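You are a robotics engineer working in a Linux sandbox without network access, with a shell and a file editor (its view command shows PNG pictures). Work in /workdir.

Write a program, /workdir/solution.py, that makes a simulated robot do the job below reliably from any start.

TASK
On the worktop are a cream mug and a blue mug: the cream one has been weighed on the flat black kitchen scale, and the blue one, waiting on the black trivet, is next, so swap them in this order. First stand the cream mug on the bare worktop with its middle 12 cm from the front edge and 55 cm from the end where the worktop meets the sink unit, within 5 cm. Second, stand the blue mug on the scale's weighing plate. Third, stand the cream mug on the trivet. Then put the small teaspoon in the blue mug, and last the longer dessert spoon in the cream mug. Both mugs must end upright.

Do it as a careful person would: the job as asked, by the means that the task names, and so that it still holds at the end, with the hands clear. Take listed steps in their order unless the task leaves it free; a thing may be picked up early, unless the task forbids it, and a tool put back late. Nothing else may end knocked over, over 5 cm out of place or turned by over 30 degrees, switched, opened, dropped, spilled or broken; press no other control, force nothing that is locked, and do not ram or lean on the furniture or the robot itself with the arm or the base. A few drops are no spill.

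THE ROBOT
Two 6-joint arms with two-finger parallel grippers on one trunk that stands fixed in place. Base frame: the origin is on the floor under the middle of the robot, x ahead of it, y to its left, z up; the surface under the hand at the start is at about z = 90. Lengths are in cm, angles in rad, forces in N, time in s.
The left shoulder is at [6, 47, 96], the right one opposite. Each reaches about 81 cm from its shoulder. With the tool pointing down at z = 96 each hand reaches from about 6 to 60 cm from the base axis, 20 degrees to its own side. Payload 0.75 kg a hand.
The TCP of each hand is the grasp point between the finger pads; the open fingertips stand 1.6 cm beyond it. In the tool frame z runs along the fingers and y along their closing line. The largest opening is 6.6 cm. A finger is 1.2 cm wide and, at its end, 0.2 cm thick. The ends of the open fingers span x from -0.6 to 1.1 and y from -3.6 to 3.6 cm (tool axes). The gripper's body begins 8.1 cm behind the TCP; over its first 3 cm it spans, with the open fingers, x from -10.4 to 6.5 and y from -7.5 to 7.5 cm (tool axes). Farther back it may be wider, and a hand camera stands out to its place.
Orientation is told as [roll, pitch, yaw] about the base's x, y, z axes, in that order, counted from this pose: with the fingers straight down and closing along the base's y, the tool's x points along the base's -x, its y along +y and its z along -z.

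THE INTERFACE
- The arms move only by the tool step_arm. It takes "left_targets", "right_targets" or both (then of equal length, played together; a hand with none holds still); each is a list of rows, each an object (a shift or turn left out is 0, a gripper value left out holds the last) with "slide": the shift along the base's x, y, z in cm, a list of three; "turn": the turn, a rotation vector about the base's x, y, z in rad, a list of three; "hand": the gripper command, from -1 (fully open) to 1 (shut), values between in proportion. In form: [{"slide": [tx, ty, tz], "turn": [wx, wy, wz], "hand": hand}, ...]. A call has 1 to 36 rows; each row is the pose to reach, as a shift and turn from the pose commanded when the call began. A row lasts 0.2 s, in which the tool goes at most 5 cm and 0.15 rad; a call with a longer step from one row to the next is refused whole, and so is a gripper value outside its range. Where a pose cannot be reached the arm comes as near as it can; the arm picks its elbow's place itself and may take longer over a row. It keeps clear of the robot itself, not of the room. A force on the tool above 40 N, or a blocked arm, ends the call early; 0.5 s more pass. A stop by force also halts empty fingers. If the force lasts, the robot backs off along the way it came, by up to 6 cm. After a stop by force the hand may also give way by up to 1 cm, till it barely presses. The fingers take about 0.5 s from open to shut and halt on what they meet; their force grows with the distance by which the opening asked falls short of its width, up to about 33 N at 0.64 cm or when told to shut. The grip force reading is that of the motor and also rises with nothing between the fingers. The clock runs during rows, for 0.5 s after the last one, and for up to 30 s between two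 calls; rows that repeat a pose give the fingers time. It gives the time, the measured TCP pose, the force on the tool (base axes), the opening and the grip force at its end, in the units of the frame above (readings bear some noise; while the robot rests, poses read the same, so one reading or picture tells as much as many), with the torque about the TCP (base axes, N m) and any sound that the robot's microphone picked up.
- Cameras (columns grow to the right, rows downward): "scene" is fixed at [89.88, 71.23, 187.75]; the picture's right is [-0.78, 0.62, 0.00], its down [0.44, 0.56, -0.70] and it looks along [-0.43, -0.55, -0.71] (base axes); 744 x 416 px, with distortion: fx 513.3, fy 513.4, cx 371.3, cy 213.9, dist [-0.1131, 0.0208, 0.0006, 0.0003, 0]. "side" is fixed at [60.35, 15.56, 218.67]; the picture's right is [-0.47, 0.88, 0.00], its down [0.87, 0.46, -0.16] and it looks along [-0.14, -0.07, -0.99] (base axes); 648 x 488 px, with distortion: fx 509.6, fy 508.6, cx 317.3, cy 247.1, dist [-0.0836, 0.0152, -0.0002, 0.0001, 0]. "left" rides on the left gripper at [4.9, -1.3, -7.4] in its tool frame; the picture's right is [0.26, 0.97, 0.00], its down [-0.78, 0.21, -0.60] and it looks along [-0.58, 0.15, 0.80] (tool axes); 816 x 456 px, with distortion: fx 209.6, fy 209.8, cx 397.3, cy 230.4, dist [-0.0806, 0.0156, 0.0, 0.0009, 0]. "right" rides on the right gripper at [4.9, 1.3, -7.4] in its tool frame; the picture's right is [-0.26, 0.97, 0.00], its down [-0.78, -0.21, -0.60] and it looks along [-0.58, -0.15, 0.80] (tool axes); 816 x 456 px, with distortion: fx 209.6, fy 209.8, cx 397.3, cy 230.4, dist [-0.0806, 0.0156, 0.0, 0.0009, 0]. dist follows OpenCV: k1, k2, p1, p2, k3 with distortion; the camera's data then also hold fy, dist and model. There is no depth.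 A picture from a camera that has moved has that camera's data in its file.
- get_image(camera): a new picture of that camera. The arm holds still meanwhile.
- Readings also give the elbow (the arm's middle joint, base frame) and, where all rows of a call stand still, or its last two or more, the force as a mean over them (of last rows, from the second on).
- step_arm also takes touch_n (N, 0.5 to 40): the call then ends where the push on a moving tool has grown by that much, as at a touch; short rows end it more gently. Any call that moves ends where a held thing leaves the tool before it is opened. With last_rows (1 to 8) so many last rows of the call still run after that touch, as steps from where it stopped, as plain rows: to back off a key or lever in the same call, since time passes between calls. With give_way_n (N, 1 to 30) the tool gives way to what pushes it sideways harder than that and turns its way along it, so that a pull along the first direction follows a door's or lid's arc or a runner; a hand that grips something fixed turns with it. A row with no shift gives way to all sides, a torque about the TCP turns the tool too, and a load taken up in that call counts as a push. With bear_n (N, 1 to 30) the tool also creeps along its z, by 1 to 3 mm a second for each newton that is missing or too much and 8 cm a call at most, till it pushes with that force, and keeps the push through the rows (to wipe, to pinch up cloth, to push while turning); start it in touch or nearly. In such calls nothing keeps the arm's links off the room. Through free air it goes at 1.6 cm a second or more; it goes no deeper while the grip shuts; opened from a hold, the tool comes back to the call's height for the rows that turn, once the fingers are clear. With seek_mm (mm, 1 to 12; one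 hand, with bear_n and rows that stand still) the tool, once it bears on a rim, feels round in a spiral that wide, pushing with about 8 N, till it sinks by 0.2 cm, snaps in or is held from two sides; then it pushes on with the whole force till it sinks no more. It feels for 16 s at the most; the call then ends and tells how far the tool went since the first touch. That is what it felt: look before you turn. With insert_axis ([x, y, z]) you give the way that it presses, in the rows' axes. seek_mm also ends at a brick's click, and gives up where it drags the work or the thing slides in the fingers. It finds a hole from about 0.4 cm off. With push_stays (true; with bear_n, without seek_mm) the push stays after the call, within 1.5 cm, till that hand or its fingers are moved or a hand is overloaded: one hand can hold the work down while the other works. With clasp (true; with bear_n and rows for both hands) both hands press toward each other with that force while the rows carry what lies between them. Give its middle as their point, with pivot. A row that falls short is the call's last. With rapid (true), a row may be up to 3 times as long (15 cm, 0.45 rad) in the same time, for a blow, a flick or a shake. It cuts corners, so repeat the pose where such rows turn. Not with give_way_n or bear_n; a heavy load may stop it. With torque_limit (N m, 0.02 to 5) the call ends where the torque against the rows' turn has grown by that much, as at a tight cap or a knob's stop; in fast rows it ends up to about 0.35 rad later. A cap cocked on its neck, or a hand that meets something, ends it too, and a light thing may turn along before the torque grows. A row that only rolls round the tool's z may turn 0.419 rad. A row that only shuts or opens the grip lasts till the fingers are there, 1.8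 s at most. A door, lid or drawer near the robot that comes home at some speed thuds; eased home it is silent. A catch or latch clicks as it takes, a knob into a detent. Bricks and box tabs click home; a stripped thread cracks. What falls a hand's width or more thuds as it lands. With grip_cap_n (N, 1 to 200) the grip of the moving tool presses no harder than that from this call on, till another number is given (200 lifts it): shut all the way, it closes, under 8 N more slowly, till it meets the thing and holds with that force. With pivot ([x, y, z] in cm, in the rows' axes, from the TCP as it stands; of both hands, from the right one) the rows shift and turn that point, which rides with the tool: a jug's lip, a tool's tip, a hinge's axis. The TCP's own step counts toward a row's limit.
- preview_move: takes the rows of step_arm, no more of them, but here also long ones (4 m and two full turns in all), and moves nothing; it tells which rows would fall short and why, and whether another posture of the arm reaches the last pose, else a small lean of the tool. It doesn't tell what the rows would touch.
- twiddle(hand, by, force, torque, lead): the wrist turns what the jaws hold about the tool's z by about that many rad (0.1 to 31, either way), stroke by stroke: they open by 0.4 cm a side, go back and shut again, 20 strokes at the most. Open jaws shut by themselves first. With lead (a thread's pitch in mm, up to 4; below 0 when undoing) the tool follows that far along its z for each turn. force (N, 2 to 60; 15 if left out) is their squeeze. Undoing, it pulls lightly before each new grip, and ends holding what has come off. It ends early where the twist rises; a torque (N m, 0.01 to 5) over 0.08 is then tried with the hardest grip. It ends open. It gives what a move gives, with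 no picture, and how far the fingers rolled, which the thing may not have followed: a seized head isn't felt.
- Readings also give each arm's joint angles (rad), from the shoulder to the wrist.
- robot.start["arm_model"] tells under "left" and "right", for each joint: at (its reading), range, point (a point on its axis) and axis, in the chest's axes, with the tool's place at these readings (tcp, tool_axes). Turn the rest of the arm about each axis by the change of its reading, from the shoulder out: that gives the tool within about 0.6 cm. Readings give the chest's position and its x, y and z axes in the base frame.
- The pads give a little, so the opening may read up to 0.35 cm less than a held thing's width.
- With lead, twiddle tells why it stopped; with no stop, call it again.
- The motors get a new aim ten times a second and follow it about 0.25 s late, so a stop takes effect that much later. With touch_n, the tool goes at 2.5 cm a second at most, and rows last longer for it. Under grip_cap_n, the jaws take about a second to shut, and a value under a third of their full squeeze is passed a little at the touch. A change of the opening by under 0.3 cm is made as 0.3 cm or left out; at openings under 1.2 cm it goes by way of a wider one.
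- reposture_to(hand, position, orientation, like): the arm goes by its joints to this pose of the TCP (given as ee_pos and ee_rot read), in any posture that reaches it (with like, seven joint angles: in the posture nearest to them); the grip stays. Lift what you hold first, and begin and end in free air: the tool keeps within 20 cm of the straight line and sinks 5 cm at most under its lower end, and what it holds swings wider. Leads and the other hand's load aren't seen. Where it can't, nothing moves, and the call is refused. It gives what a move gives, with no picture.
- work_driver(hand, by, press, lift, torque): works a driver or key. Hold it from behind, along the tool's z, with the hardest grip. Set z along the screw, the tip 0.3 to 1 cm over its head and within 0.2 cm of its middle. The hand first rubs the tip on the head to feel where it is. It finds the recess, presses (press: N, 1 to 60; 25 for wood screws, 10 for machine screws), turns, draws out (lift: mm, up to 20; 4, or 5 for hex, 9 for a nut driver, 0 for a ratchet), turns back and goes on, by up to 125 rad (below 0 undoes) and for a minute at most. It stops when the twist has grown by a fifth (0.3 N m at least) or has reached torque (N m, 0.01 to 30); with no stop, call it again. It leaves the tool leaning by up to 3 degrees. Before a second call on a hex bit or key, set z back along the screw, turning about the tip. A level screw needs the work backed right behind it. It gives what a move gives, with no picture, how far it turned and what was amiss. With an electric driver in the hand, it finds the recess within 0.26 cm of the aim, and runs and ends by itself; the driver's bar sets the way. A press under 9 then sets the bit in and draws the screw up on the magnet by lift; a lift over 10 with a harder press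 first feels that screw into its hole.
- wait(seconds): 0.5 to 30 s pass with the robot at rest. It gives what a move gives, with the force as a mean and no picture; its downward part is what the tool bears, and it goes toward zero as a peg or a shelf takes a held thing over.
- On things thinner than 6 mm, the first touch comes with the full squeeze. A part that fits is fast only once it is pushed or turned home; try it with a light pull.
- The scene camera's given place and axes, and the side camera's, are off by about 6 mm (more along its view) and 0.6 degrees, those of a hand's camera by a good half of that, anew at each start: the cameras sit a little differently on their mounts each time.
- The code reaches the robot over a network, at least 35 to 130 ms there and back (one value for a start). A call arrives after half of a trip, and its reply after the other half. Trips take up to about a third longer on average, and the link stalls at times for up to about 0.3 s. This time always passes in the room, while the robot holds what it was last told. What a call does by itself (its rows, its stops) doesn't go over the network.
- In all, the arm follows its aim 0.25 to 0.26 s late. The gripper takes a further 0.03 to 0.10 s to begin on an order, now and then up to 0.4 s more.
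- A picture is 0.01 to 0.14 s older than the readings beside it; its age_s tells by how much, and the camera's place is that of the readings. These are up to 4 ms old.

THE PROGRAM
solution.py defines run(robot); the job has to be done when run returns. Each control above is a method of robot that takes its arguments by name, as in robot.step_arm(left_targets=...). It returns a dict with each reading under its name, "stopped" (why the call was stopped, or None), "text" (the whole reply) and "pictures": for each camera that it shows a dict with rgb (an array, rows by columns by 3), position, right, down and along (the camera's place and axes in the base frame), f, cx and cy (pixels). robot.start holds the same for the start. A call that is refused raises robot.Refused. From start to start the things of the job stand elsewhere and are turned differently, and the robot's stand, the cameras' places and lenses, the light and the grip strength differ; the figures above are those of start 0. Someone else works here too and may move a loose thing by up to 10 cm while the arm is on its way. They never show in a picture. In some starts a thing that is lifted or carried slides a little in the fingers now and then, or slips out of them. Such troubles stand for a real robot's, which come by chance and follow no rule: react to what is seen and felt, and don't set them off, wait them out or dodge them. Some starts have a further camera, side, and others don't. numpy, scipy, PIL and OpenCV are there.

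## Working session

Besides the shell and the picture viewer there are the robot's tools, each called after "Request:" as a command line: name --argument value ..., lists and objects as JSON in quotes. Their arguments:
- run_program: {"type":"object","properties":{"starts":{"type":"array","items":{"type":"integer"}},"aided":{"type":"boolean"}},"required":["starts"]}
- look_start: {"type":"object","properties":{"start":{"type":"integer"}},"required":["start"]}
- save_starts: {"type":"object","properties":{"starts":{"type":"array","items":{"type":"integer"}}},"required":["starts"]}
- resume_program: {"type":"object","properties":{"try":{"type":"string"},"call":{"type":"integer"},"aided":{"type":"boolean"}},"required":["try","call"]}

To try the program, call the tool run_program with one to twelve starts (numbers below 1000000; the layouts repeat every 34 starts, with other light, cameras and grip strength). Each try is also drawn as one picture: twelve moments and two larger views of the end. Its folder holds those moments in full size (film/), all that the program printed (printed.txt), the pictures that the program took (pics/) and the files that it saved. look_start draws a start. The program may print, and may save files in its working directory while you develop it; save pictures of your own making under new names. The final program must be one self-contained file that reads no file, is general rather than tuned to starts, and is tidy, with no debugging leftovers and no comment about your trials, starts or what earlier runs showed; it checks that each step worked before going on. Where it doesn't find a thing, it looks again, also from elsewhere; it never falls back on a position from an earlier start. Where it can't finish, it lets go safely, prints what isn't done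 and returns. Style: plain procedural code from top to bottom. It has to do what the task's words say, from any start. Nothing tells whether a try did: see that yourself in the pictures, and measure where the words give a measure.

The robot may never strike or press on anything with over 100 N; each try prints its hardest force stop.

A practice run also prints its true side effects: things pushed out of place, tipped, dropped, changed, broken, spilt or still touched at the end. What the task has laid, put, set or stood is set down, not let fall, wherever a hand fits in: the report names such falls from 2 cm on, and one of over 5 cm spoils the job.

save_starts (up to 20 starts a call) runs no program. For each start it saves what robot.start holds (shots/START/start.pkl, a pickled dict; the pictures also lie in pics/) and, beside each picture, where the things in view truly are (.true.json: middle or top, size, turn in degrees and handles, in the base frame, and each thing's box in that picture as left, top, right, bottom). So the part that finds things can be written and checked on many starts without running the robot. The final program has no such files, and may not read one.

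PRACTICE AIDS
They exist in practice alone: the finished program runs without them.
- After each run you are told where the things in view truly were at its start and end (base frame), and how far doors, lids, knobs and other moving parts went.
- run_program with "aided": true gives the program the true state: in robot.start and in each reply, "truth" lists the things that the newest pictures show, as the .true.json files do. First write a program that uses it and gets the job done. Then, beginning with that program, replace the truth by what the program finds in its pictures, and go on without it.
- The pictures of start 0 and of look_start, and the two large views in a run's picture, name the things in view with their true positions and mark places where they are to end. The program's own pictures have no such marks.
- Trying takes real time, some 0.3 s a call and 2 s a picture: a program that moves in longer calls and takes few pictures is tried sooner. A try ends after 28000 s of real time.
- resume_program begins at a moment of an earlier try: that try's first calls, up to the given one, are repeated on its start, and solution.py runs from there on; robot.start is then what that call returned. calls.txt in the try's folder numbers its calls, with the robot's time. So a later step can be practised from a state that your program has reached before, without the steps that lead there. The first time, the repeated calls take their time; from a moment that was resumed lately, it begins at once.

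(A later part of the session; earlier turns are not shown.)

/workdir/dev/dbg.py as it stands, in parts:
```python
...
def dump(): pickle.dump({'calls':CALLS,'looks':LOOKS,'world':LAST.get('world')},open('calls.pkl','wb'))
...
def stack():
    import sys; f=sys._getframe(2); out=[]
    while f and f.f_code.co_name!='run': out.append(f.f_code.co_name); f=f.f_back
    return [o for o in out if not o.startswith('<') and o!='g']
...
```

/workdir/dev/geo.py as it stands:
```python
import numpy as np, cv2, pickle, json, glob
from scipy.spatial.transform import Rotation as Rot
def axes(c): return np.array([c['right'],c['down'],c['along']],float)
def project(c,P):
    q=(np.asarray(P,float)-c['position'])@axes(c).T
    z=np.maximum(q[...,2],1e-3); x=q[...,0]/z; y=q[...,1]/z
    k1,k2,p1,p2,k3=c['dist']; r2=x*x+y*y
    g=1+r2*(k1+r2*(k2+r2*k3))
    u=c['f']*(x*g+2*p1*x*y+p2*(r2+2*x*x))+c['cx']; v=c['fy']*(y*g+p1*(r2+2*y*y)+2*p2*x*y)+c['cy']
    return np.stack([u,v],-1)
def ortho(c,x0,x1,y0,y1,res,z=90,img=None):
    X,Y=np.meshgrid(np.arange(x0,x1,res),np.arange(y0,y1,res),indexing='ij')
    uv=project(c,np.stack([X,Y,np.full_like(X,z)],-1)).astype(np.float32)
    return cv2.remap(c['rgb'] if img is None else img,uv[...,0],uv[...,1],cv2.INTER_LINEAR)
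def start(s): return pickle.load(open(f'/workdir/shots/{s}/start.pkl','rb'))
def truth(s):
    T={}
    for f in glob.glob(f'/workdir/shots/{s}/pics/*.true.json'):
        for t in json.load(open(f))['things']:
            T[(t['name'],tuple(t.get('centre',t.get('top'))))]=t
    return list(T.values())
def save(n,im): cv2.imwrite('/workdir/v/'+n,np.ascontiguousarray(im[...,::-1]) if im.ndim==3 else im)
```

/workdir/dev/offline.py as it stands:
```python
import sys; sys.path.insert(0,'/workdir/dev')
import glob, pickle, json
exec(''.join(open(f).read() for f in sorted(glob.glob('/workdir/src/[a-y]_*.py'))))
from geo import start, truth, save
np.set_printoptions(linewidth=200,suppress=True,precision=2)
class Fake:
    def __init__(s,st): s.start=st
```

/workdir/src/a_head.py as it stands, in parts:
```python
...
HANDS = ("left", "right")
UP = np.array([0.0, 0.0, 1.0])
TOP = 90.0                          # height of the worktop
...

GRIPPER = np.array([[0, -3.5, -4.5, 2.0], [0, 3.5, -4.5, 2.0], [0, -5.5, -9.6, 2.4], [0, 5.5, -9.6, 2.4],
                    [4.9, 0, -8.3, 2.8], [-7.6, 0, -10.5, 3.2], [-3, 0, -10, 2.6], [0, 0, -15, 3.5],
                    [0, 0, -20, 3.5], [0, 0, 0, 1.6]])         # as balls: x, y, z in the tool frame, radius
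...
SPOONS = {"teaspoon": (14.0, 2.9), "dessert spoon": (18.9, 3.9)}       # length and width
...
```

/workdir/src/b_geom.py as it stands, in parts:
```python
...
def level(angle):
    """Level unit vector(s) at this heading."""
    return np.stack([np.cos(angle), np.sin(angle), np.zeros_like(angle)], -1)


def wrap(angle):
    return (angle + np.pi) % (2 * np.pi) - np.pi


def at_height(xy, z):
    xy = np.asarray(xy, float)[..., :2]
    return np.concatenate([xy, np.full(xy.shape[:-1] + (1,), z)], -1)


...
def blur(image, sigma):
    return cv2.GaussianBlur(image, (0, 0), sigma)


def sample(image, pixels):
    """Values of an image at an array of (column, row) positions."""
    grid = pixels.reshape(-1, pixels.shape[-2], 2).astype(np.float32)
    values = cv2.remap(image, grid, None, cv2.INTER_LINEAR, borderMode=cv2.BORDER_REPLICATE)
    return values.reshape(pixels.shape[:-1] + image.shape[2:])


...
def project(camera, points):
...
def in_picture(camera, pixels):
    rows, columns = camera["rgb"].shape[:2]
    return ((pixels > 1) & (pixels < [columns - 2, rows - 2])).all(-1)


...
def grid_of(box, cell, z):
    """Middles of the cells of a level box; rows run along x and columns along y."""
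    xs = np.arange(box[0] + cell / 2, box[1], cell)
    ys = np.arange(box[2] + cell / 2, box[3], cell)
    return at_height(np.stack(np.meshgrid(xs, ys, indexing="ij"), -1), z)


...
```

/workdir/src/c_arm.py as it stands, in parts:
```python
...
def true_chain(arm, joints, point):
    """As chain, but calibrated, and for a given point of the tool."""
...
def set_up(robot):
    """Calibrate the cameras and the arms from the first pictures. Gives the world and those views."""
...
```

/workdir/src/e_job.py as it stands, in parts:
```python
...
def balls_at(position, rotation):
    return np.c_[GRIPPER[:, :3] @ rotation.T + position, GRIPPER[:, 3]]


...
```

View /workdir/v/sc_a.png

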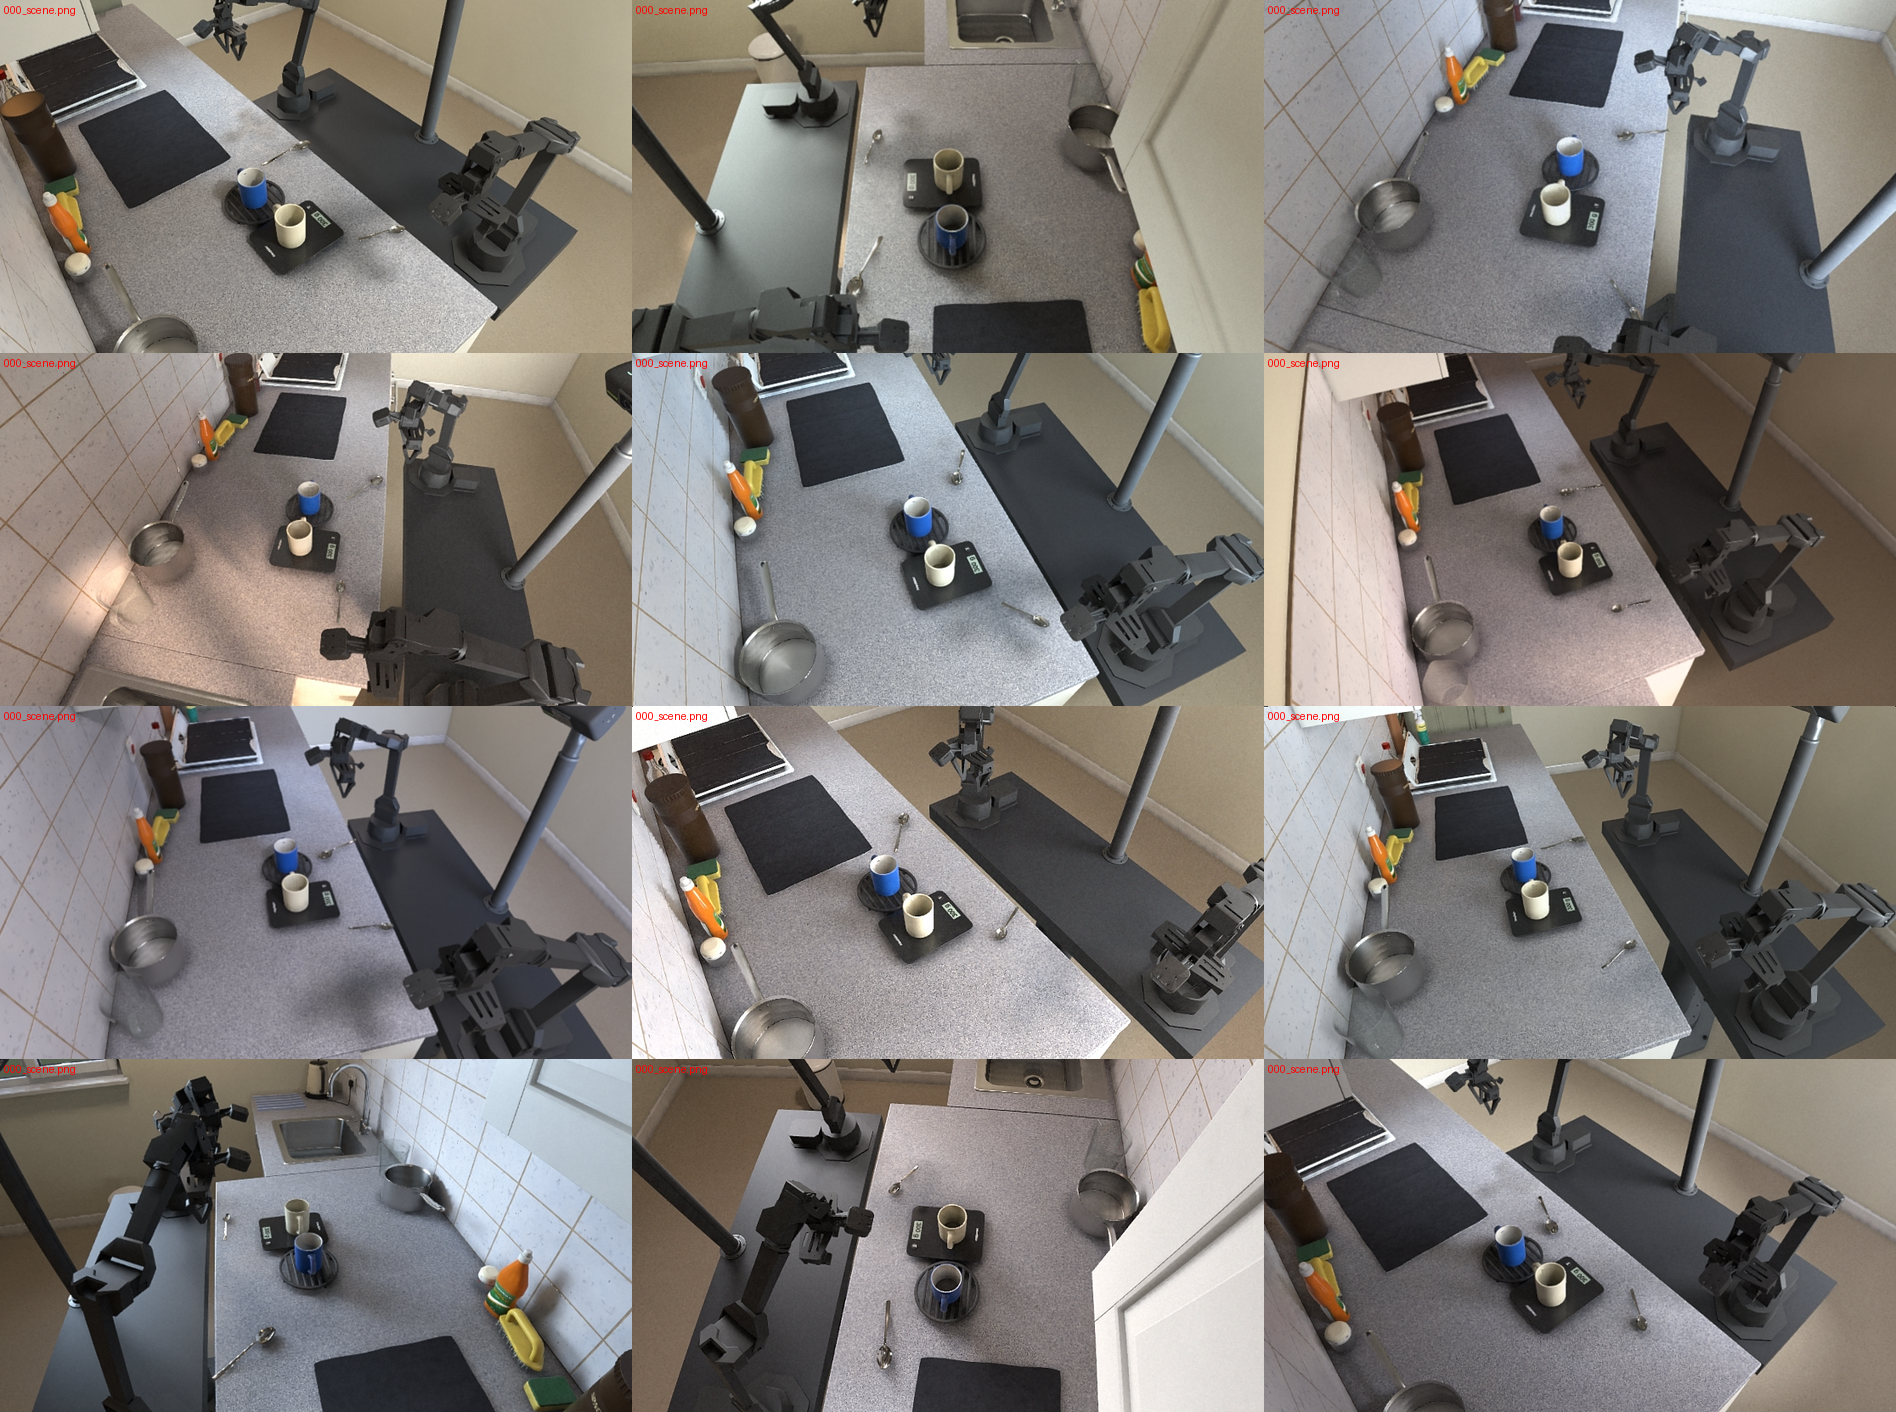

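```bash
cd /workdir && cat > dev/data.py <<'E'
from offline import *
import os
def load(run):
    d=pickle.load(open(f'/workdir/runs/{run}/calls.pkl','rb'))
    for l in d['looks']:
        l['view']=dict(l['cam'],rgb=cv2.imdecode(np.frombuffer(l['png'],np.uint8),1))
    return d
def sheet(name,ims,cols,sc=1.0,labels=None):
    ims=[cv2.resize(i,None,fx=sc,fy=sc,interpolation=cv2.INTER_AREA if sc<1 else cv2.INTER_CUBIC) for i in ims]
    ims=[np.dstack([i]*3) if i.ndim==2 else i for i in ims]
    w=max(i.shape[1] for i in ims); h=max(i.shape[0] for i in ims)
    W=np.zeros((h*((len(ims)+cols-1)//cols),w*cols,3),np.uint8)
    for k,i in enumerate(ims):
        i=np.ascontiguousarray(i.astype(np.uint8))
        if labels: cv2.putText(i,str(labels[k]),(3,13),0,0.45,(255,0,0),1)
        W[(k//cols)*h:(k//cols)*h+i.shape[0],(k%cols)*w:(k%cols)*w+i.shape[1]]=i
    save(name,W)
E
cat > /tmp/s.py <<'E'
import sys; sys.path.insert(0,'/workdir/dev')
from data import *
d=load('009_start8')
L=[l for l in d['looks'] if l['name'] in HANDS]
print(len(d['looks']),len(L))
sheet('h8.png',[l['view']['rgb'] for l in L],4,0.58,[f"{l['call']} {l['name']} {l['where'][0]} {l['where'][1:2]}" for l in L])
E
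python /tmp/s.py
```

```text
62 26
```

View /workdir/v/h8.png

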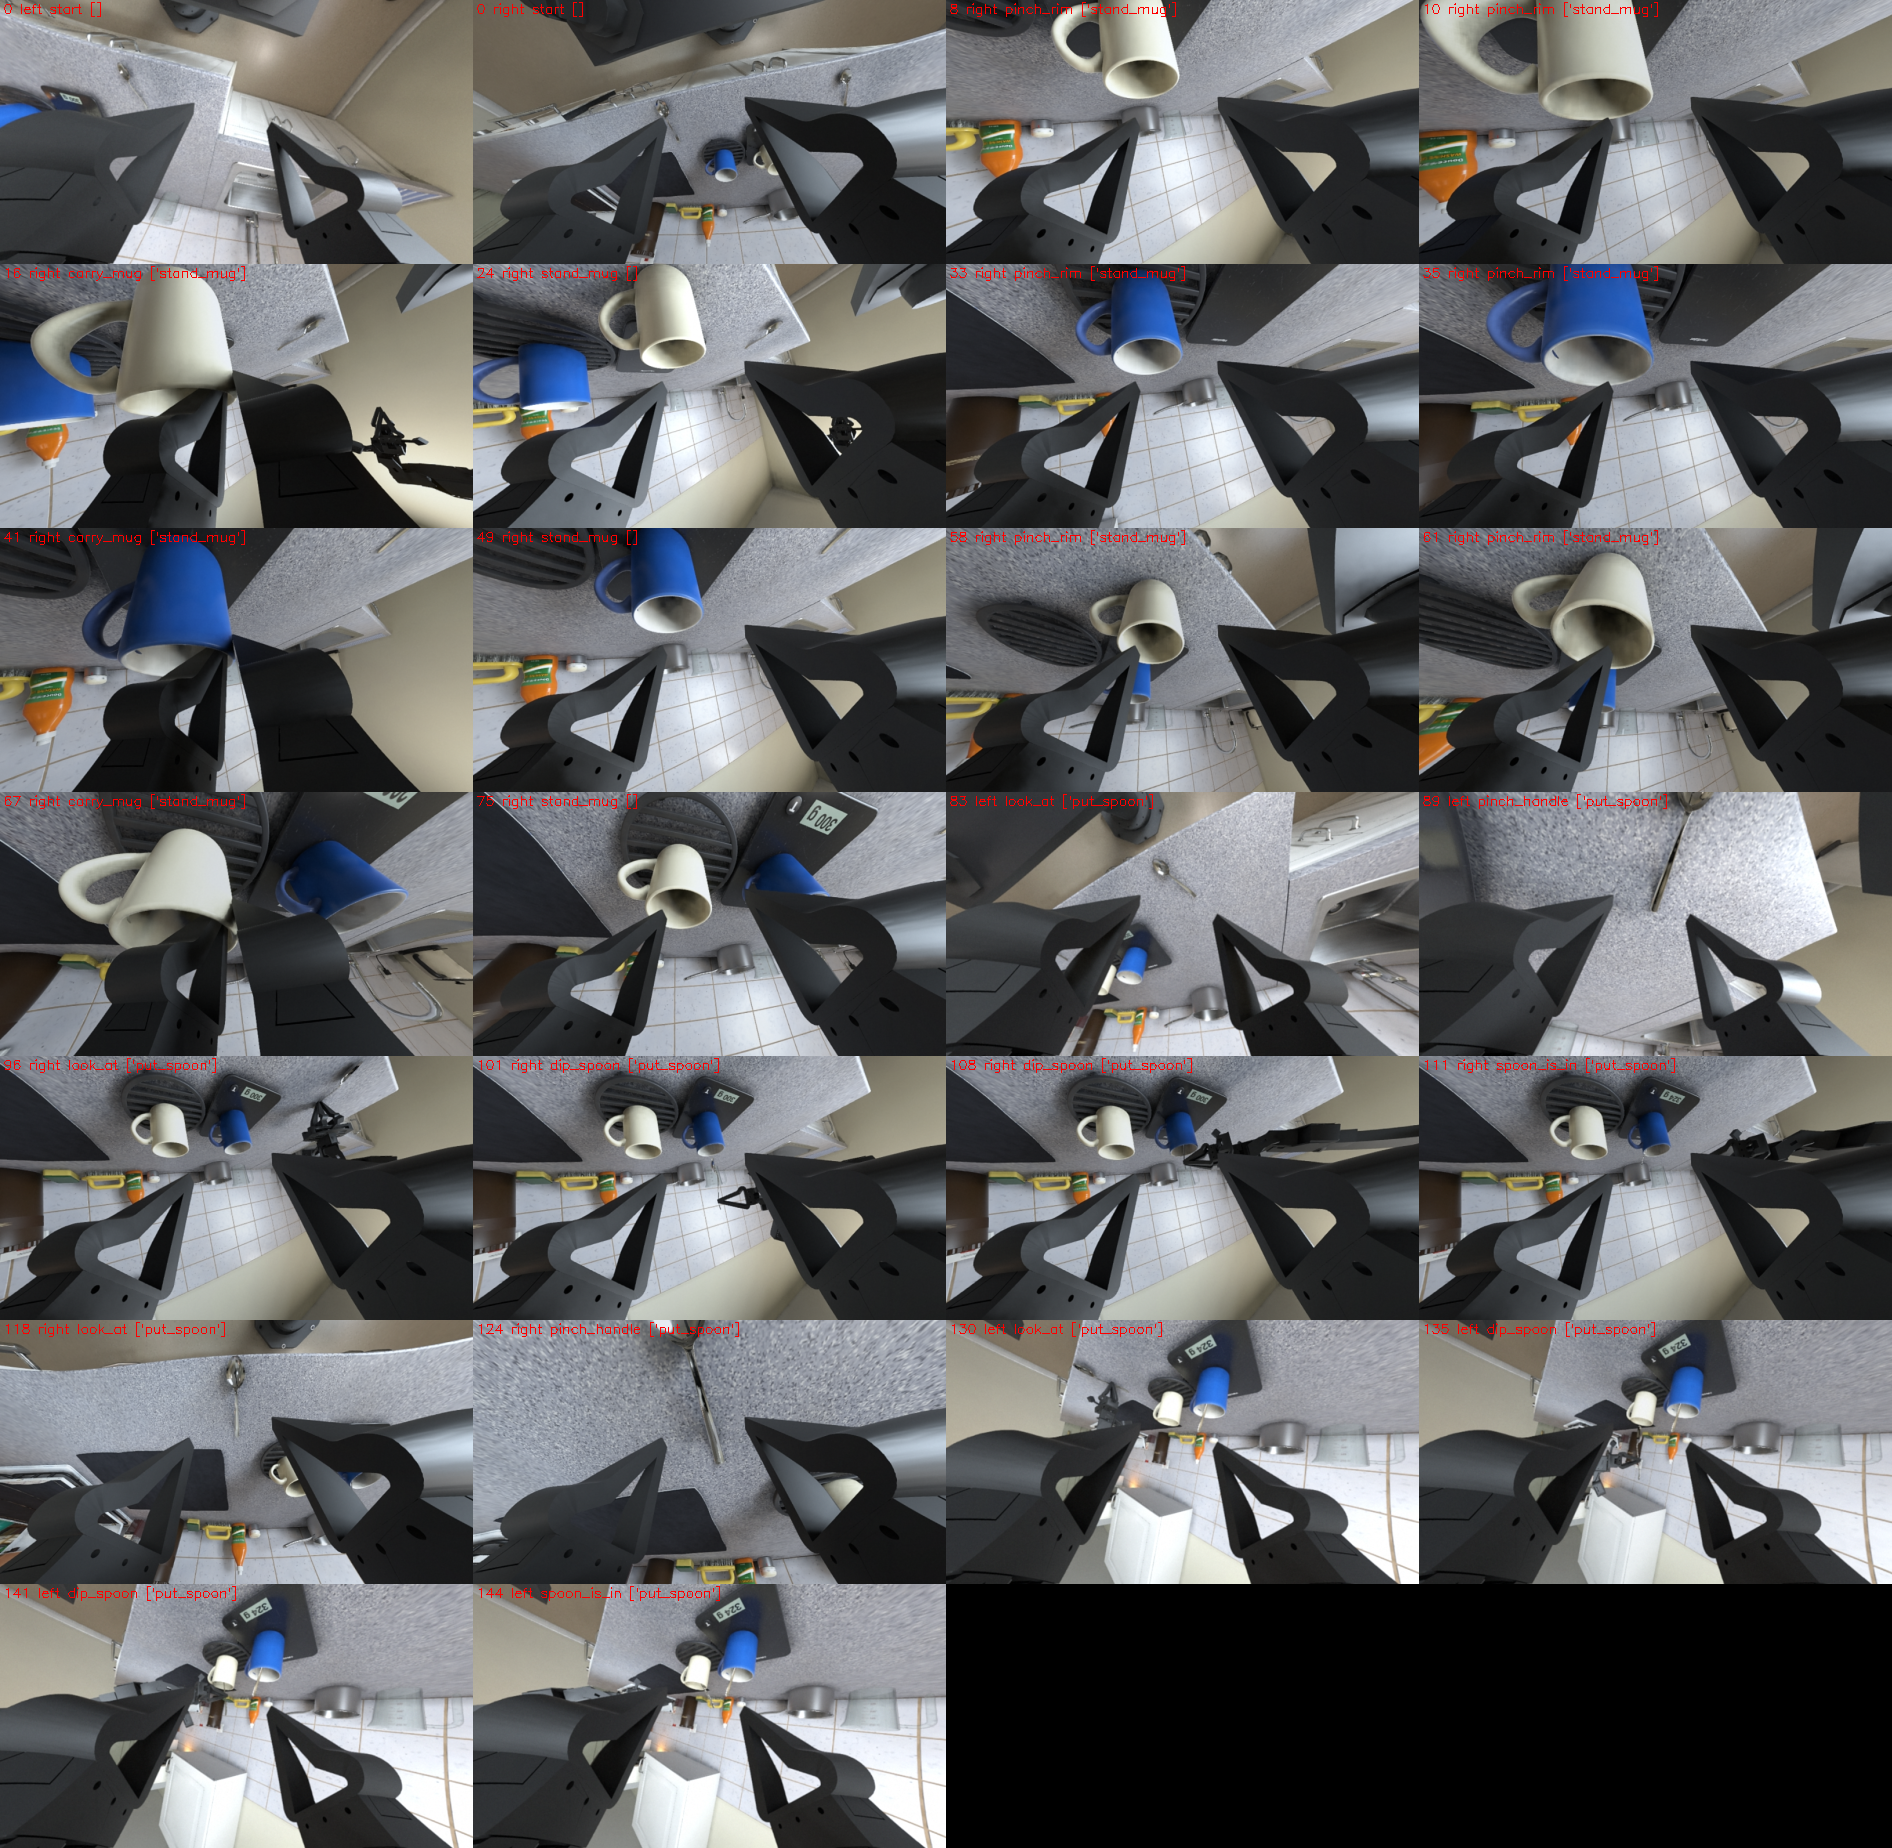

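```bash
cd /workdir && rm -f dev/bundles.pkl dev/obs.pkl dev/refmap.npy && mkdir -p cache && cat > dev/cache.py <<'E'
import sys; sys.path.insert(0,'/workdir/dev')
from data import *
import time
from multiprocessing import Pool
cv2.setNumThreads(1)
def one(job):
    s,noside=job
    st=start(s)
    if noside: st['pictures']={k:v for k,v in st['pictures'].items() if k!='side'}
    t=time.time(); world,views=set_up(Fake(st)); world.pop('robot')
    pickle.dump((world,views),open(f'/workdir/cache/{s}_{noside}.pkl','wb'))
    return s,noside,[v.get('matched') for v in views[-2:]],round(time.time()-t,1)
if __name__=='__main__':
    rng=range(int(sys.argv[1]),int(sys.argv[2]))
    with Pool(2) as p:
        r=p.map(one,[(s,n) for s in rng for n in (0,1)])
    print([x for x in r if not all(x[2])], np.mean([x[3] for x in r]))
E
OMP_NUM_THREADS=1 python dev/cache.py 0 40
```

```text
[] 5.35875
```

Request:
save_starts --starts '[40,41,42,43,44,45,46,47,48,49,50,51,52,53,54,55,56,57,58,59]'

```text
shots/40: start.pkl, pics/000_scene.true.json, pics/000_right.true.json, pics/000_left.true.json, pics/000_side.true.json
shots/41: start.pkl, pics/000_scene.true.json, pics/000_right.true.json, pics/000_left.true.json, pics/000_side.true.json
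shots/42: start.pkl, pics/000_scene.true.json, pics/000_right.true.json, pics/000_left.true.json, pics/000_side.true.json
shots/43: start.pkl, pics/000_scene.true.json, pics/000_right.true.json, pics/000_left.true.json, pics/000_side.true.json
shots/44: start.pkl, pics/000_scene.true.json, pics/000_right.true.json, pics/000_left.true.json, pics/000_side.true.json
shots/45: start.pkl, pics/000_scene.true.json, pics/000_right.true.json, pics/000_left.true.json, pics/000_side.true.json
shots/46: start.pkl, pics/000_scene.true.json, pics/000_right.true.json, pics/000_left.true.json, pics/000_side.true.json
shots/47: start.pkl, pics/000_scene.true.json, pics/000_right.true.json, pics/000_left.true.json, pics/000_side.true.json
shots/48: start.pkl, pics/000_scene.true.json, pics/000_right.true.json, pics/000_left.true.json, pics/000_side.true.json
shots/49: start.pkl, pics/000_scene.true.json, pics/000_right.true.json, pics/000_left.true.json, pics/000_side.true.json
shots/50: start.pkl, pics/000_scene.true.json, pics/000_right.true.json, pics/000_left.true.json, pics/000_side.true.json
shots/51: start.pkl, pics/000_scene.true.json, pics/000_right.true.json, pics/000_left.true.json, pics/000_side.true.json
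shots/52: start.pkl, pics/000_scene.true.json, pics/000_right.true.json, pics/000_left.true.json, pics/000_side.true.json
shots/53: start.pkl, pics/000_scene.true.json, pics/000_right.true.json, pics/000_left.true.json, pics/000_side.true.json
shots/54: start.pkl, pics/000_scene.true.json, pics/000_right.true.json, pics/000_left.true.json, pics/000_side.true.json
shots/55: start.pkl, pics/000_scene.true.json, pics/000_right.true.json, pics/000_left.true.json, pics/000_side.true.json
shots/56: start.pkl, pics/000_scene.true.json, pics/000_right.true.json, pics/000_left.true.json, pics/000_side.true.json
shots/57: start.pkl, pics/000_scene.true.json, pics/000_right.true.json, pics/000_left.true.json, pics/000_side.true.json
shots/58: start.pkl, pics/000_scene.true.json, pics/000_right.true.json, pics/000_left.true.json, pics/000_side.true.json
shots/59: start.pkl, pics/000_scene.true.json, pics/000_right.true.json, pics/000_left.true.json, pics/000_side.true.json
```

```bash
cd /workdir && OMP_NUM_THREADS=1 python dev/cache.py 40 60; cat >> dev/data.py <<'E'
def cached(s,noside=0): return pickle.load(open(f'/workdir/cache/{s}_{noside}.pkl','rb'))
def true_world(T):
    g=lambda n:[t for t in T if t['name']==n]
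    out={}
    ms=[]
    for t in g('mug'):
        a=np.radians(t['yaw']); ms.append({'at':at_height(np.array(t['centre'])-1.85*level(a),round(t['foot_top_z'][0],1)),'yaw':a,'tilt':t['tilt']})
    out['mugs']=sorted(ms,key=lambda m:-m['at'][1])
    for n,k in(('teaspoon','teaspoon'),('dessert spoon','spoon')):
        for t in g(k):
            a=wrap(np.radians(t['yaw'])+np.pi); out[n]={'at':at_height(np.array(t['centre'])-SPOONS[n][0]/2*level(a),t['foot_top_z'][0]),'yaw':a,'tilt':t['tilt']}
    for n,k in(('scale','kitchen scale pan'),('trivet','trivet')):
        for t in g(k):
            if 'top' in t: out[n]={'at':np.array(t['top']),'yaw':np.radians(t['yaw']+90)}
    for t in g('clear worktop end'): out['edge'],out['end']=t['top'][0]-33,t['top'][1]+36
    return out
def start_truth(s):
    t=true_world(truth(s)); t['cream mug'],t['blue mug']=t['mugs']; return t
def ortho(v,box,cell,z=TOP,img=None):
    px=project(v,grid_of(box,cell,z)); im=sample(v['rgb'] if img is None else img,px)
    return im*(in_picture(v,px)[...,None] if im.ndim==3 else in_picture(v,px))
E
cat > /tmp/s.py <<'E'
import sys; sys.path.insert(0,'/workdir/dev')
from data import *
ims=[]
for s in (3,9,14,21,32):
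    w,V=cached(s)
    for v in V: ims.append(ortho(v,(14,74,-50,76),0.27)[::-1,::-1])
sheet('o1.png',ims,4)
E
python /tmp/s.py
```

```text
[] 4.82
```

View /workdir/v/o1.png

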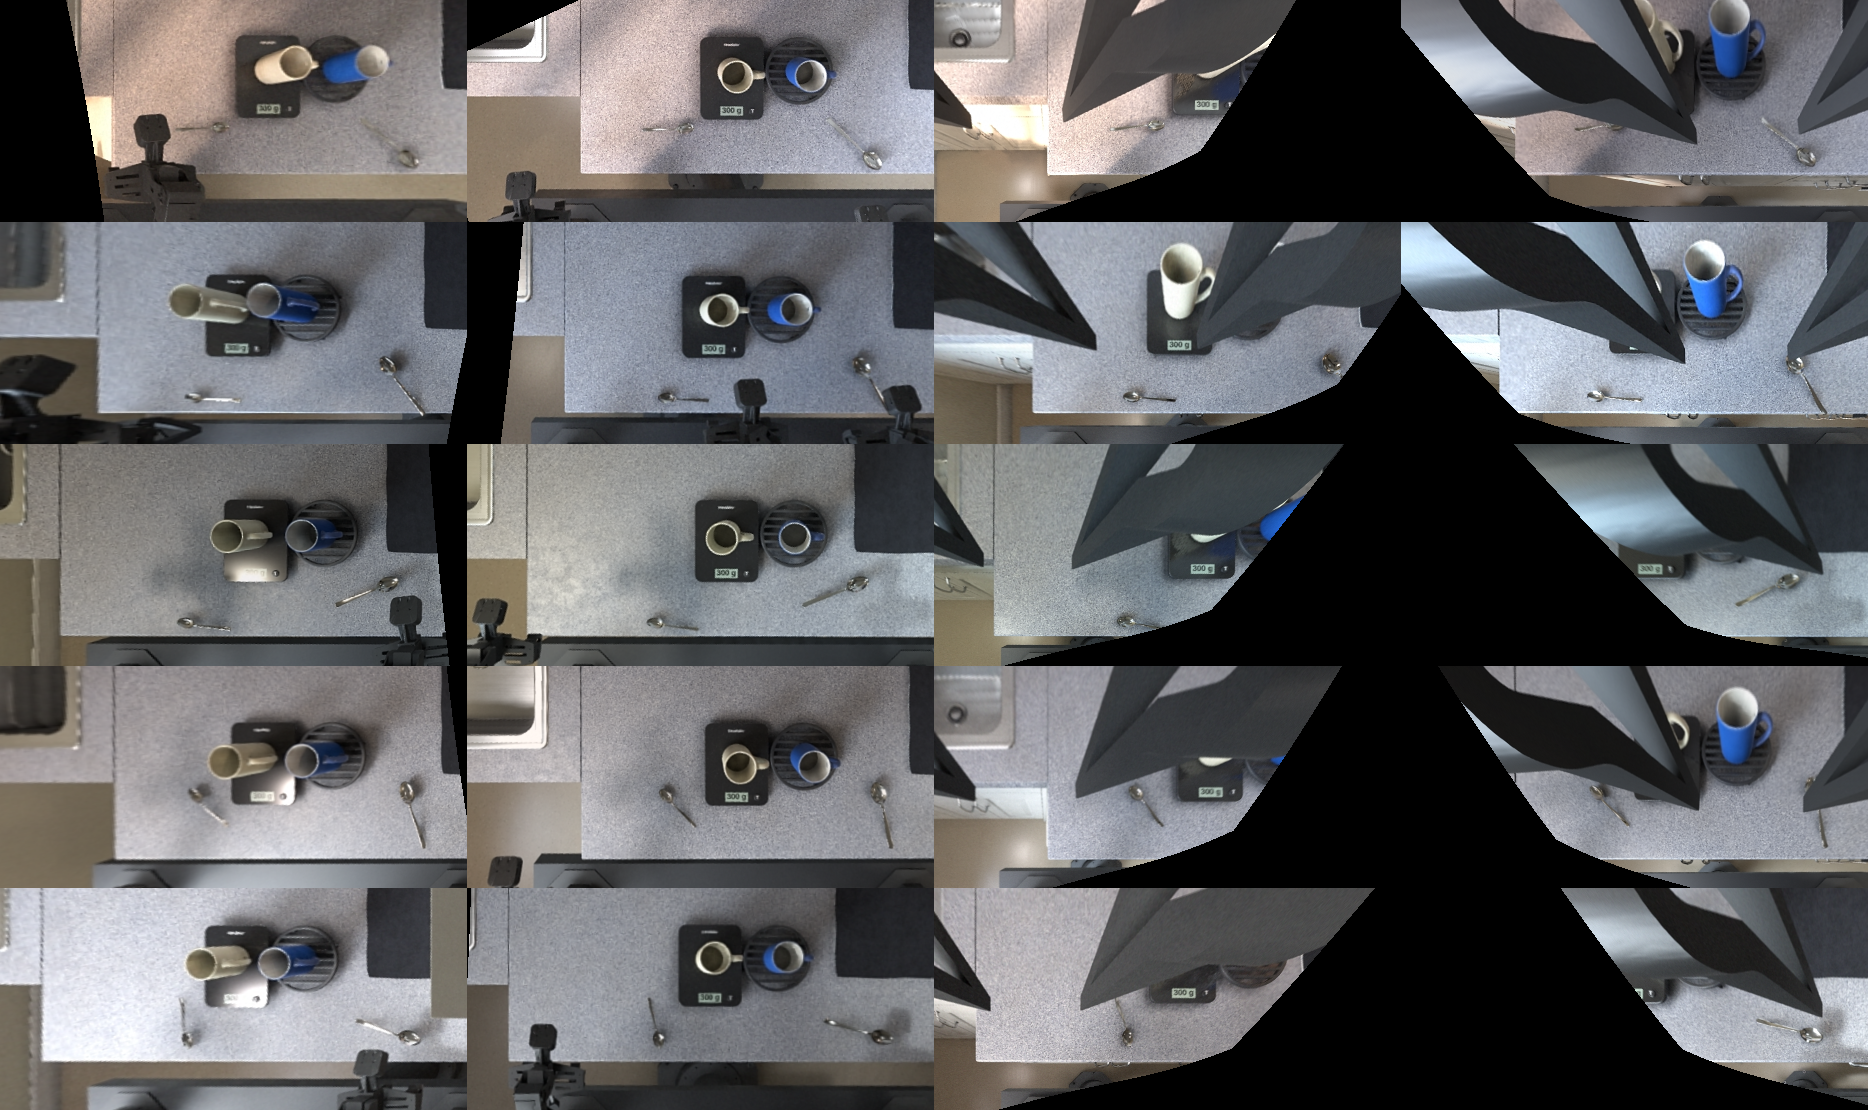

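```bash
cd /workdir && cat > /tmp/s.py <<'E'
import sys; sys.path.insert(0,'/workdir/dev')
from data import *
SPHERE = np.array([level(a) * np.cos(b) + UP * np.sin(b) for a in np.arange(10) * np.pi / 5 for b in (-1.2, -0.6, 0, 0.6, 1.2)])
FINGER = np.array([[[0.9, -0.2, 1.8], [-0.8, -0.2, 1.8], [-0.8, 0.6, 1.8], [0.9, 0.6, 1.8]],
                   [[3.0, -0.2, -6.0], [-3.0, -0.2, -6.0], [-3.0, 4.0, -6.0], [3.0, 4.0, -6.0]]])
def blank(view, mask, points):
    points = points[(points - view["position"]) @ view["axes"][2] > 0.2]
    if len(points) > 2:
        cv2.fillConvexPoly(mask, cv2.convexHull(project(view, points).astype(np.int32)), 0)
def ball_points(balls): 
    balls=np.array(balls)
    return (balls[:, None, :3] + balls[:, None, 3:] * SPHERE).reshape(-1, 3)
def free_of_robot(world, view):
    mask = np.ones(view["rgb"].shape[:2], np.float32)
    for hand, arm in world["arms"].items():
        position, rotation, _, points = true_chain(arm, arm["joints"], arm["grip"])
        for side in (1, -1):
            finger = (np.linspace(*FINGER, 12).reshape(-1, 3) + [0, arm["opening"] / 2, 0]) * [1, side, 1]
            blank(view, mask, finger @ rotation.T + position)
        if view.get("hand") != hand:
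            blank(view, mask, ball_points(balls_at(position, rotation)[:-2]))
            corners = [points[1] - 15 * UP, points[1], points[2], points[4], position - 12 * rotation[:, 2]]
            for a, b in zip(corners, corners[1:]):
                blank(view, mask, ball_points([[*a, 6], [*b, 6]]))
    return mask
d=load('009_start8')
L=[l for l in d['looks'] if l['call'] in (0,16,17,18,108,135,136,137,89,41)]
ims=[]
for l in L:
    v=l['view']; m=free_of_robot({'arms':l['arms']},v); im=v['rgb'].copy()
    im[m==0,0]=im[m==0,0]//2+110; ims.append(im)
sheet('m.png',ims,3,0.75)
E
python /tmp/s.py
```

```text
(no output)
```

View /workdir/v/m.png

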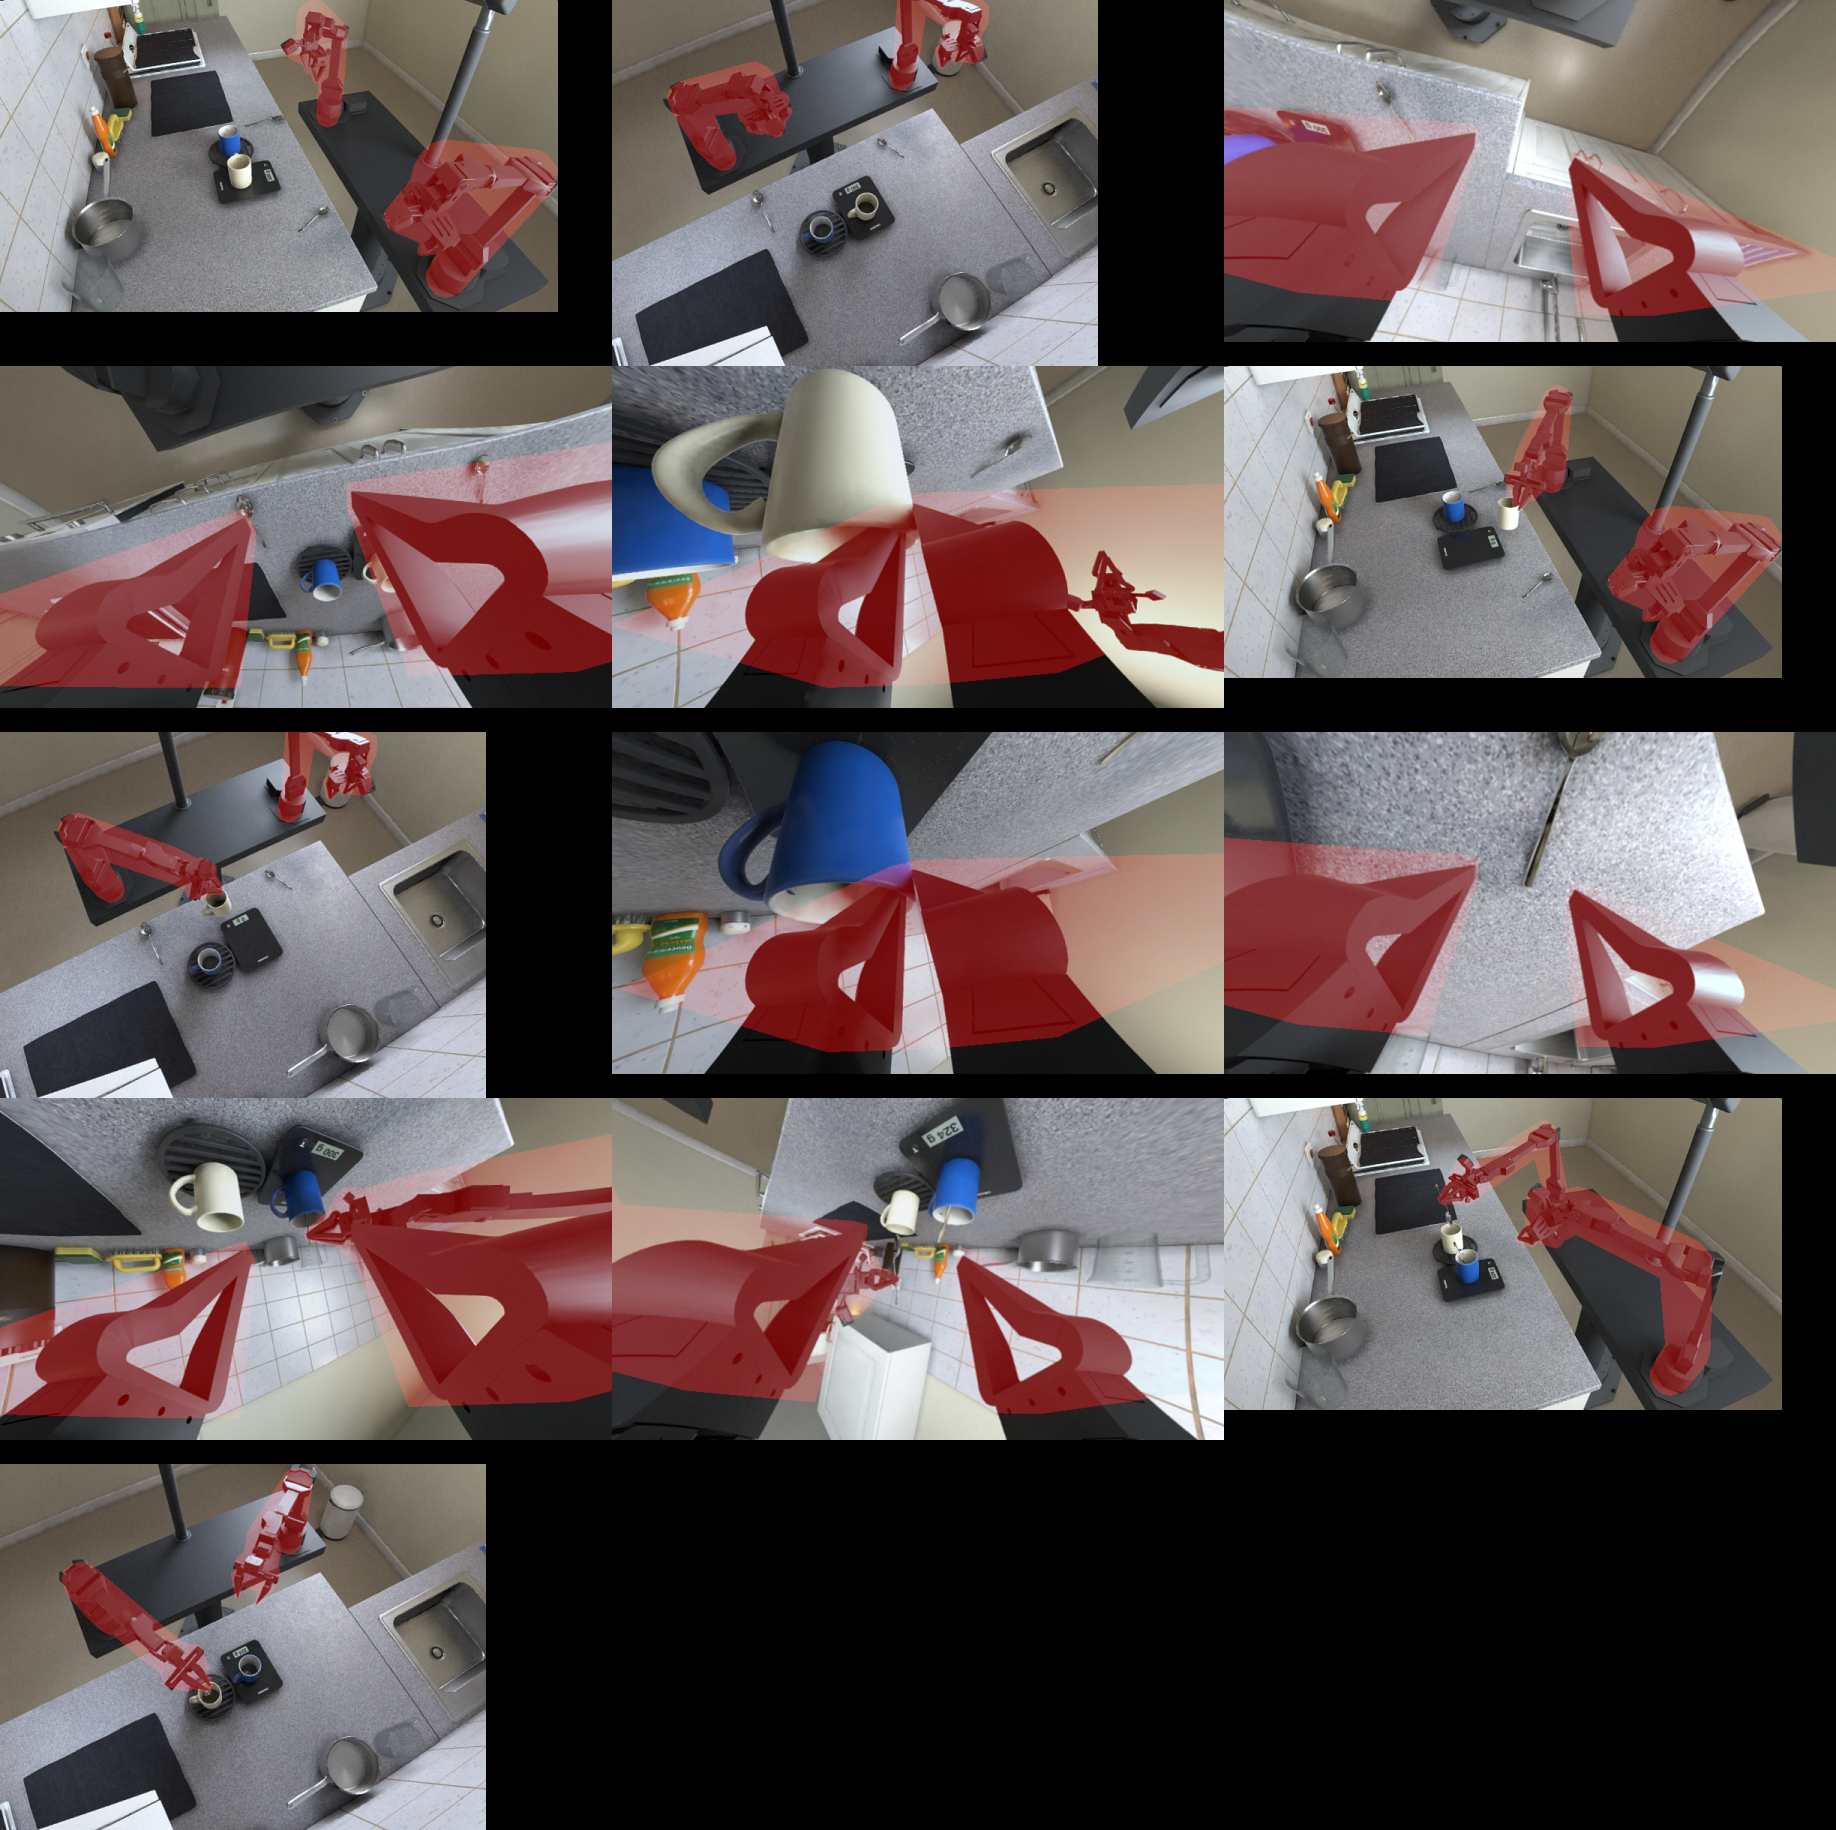

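```bash
cd /workdir && python - <<'E'
import re
p='src/a_head.py'; s=open(p).read()
s=s.replace('''
GRIPPER = np.array''','''FINGER = np.array([[[0.8, -0.15, 1.8], [-0.8, -0.15, 1.8], [-0.8, 0.5, 1.8], [0.8, 0.5, 1.8]],
                   [[2.9, -0.15, -8.5], [-3.8, -0.15, -8.5], [-3.8, 4.6, -8.5], [2.9, 4.6, -8.5]]])     # as a wedge
GRIPPER = np.array''',1)
open(p,'w').write(s)
E
cat > src/d_see.py <<'E'
# ---------------------------------------------------------------- finding things in the pictures

def ball_points(balls):
    sphere = np.array([level(a) * np.cos(b) + UP * np.sin(b)
                       for a in np.arange(10) * np.pi / 5 for b in (-1.2, -0.6, 0, 0.6, 1.2)])
    balls = np.array(balls)
    return (balls[:, None, :3] + balls[:, None, 3:] * sphere).reshape(-1, 3)


def blank(view, mask, points):
    """Strike from a mask what the convex body with these points covers."""
    points = points[(points - view["position"]) @ view["axes"][2] > 0.2]
    if len(points) > 2:
        cv2.fillConvexPoly(mask, cv2.convexHull(project(view, points).astype(np.int32)), 0)


def prepared(world, view):
    """A view with a mask of what the robot leaves free, and with its brightness, yellowness and redness
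    as measured against the worktop."""
    free = np.pad(np.ones(np.subtract(view["rgb"].shape[:2], 4), np.float32), 2)
    for hand, arm in world["arms"].items():
        position, rotation, _, points = true_chain(arm, arm["joints"], arm["grip"])
        for side in (1, -1):
            finger = (np.linspace(*FINGER, 12).reshape(-1, 3) + [0, arm["opening"] / 2, 0]) * [1, side, 1]
            blank(view, free, finger @ rotation.T + position)
        if view.get("hand") != hand:
            blank(view, free, ball_points(balls_at(position, rotation)[:-2]))
            corners = [points[1] - 15 * UP, points[1], points[2], points[4], position - 12 * rotation[:, 2]]
            for a, b in zip(corners, corners[1:]):
                blank(view, free, ball_points([[*a, 6], [*b, 6]]))
    mix = np.array([[0.3, 0.5, 0.2], [0.5, 0.5, -1], [1, -1, 0]], np.float32)
    colour = np.log(blur(view["rgb"].astype(np.float32), 0.6) + 12) @ mix.T
    pixels = project(view, grid_of((34, 74, -40, 40), 1.0, TOP))
    worktop = sample(colour, pixels)[sample(free, pixels) > 0.5]
    if len(worktop) > 20:
        colour -= np.median(worktop[worktop[:, 0] >= np.percentile(worktop[:, 0], 30)], axis=0)
    return dict(view, free=free, colour=colour)
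E
cat >> dev/data.py <<'E'
def ready(s,noside=0):
    w,V=cached(s,noside); return w,[prepared(w,v) for v in V]
def crop(v,P,size,img=None,out=160):
    c=project(v,np.array(P,float)); r=size*v['focal'][0]/max((np.array(P)-v['position'])@v['axes'][2],1)
    g=np.stack(np.meshgrid(np.linspace(-r,r,out)+c[0],np.linspace(-r,r,out)+c[1]),-1).astype(np.float32)
    return cv2.remap(v['rgb'] if img is None else img,g,None,cv2.INTER_CUBIC),(lambda X:(project(v,X)-c+r)/(2*r)*(out-1))
E
cat > /tmp/s.py <<'E'
import sys; sys.path.insert(0,'/workdir/dev')
from data import *
ims=[];lab=[]
for s in range(0,60,2):
    w,V=ready(s); T=start_truth(s); v=V[0]
    P=(T['scale']['at']+T['trivet']['at'])/2+3*UP
    ims.append(crop(v,P,22,out=180)[0]); lab.append(s)
    y=crop(v,P,22,np.ascontiguousarray(v['colour'][...,1]),out=180)[0]
    ims.append(np.clip(128+y*300,0,255)); lab.append('')
sheet('c.png',ims,10,1,lab)
E
sed -i 's#src/\[a-y\]#src/[a-y]#' dev/offline.py; python /tmp/s.py
```

```text
Traceback (most recent call last):
  File "/tmp/s.py", line 6, in <module>
    P=(T['scale']['at']+T['trivet']['at'])/2+3*UP
                        ~^^^^^^^^^^
KeyError: 'trivet'
```

View /workdir/v/c.png

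```text
The path /workdir/v/c.png does not exist. Please provide a valid path.
```

```bash
cd /workdir && python - <<'E'
p='dev/data.py'; s=open(p).read()
s=s.replace("""np.radians(t['yaw']+90)}
""","""np.radians(t['yaw']+90)}
            elif n not in out: out[n]={'at':np.array(t['centre'])+0.9*UP,'yaw':np.radians(t['yaw']+90)}
""")
open(p,'w').write(s)
E
python /tmp/s.py
```

```text
(no output)
```

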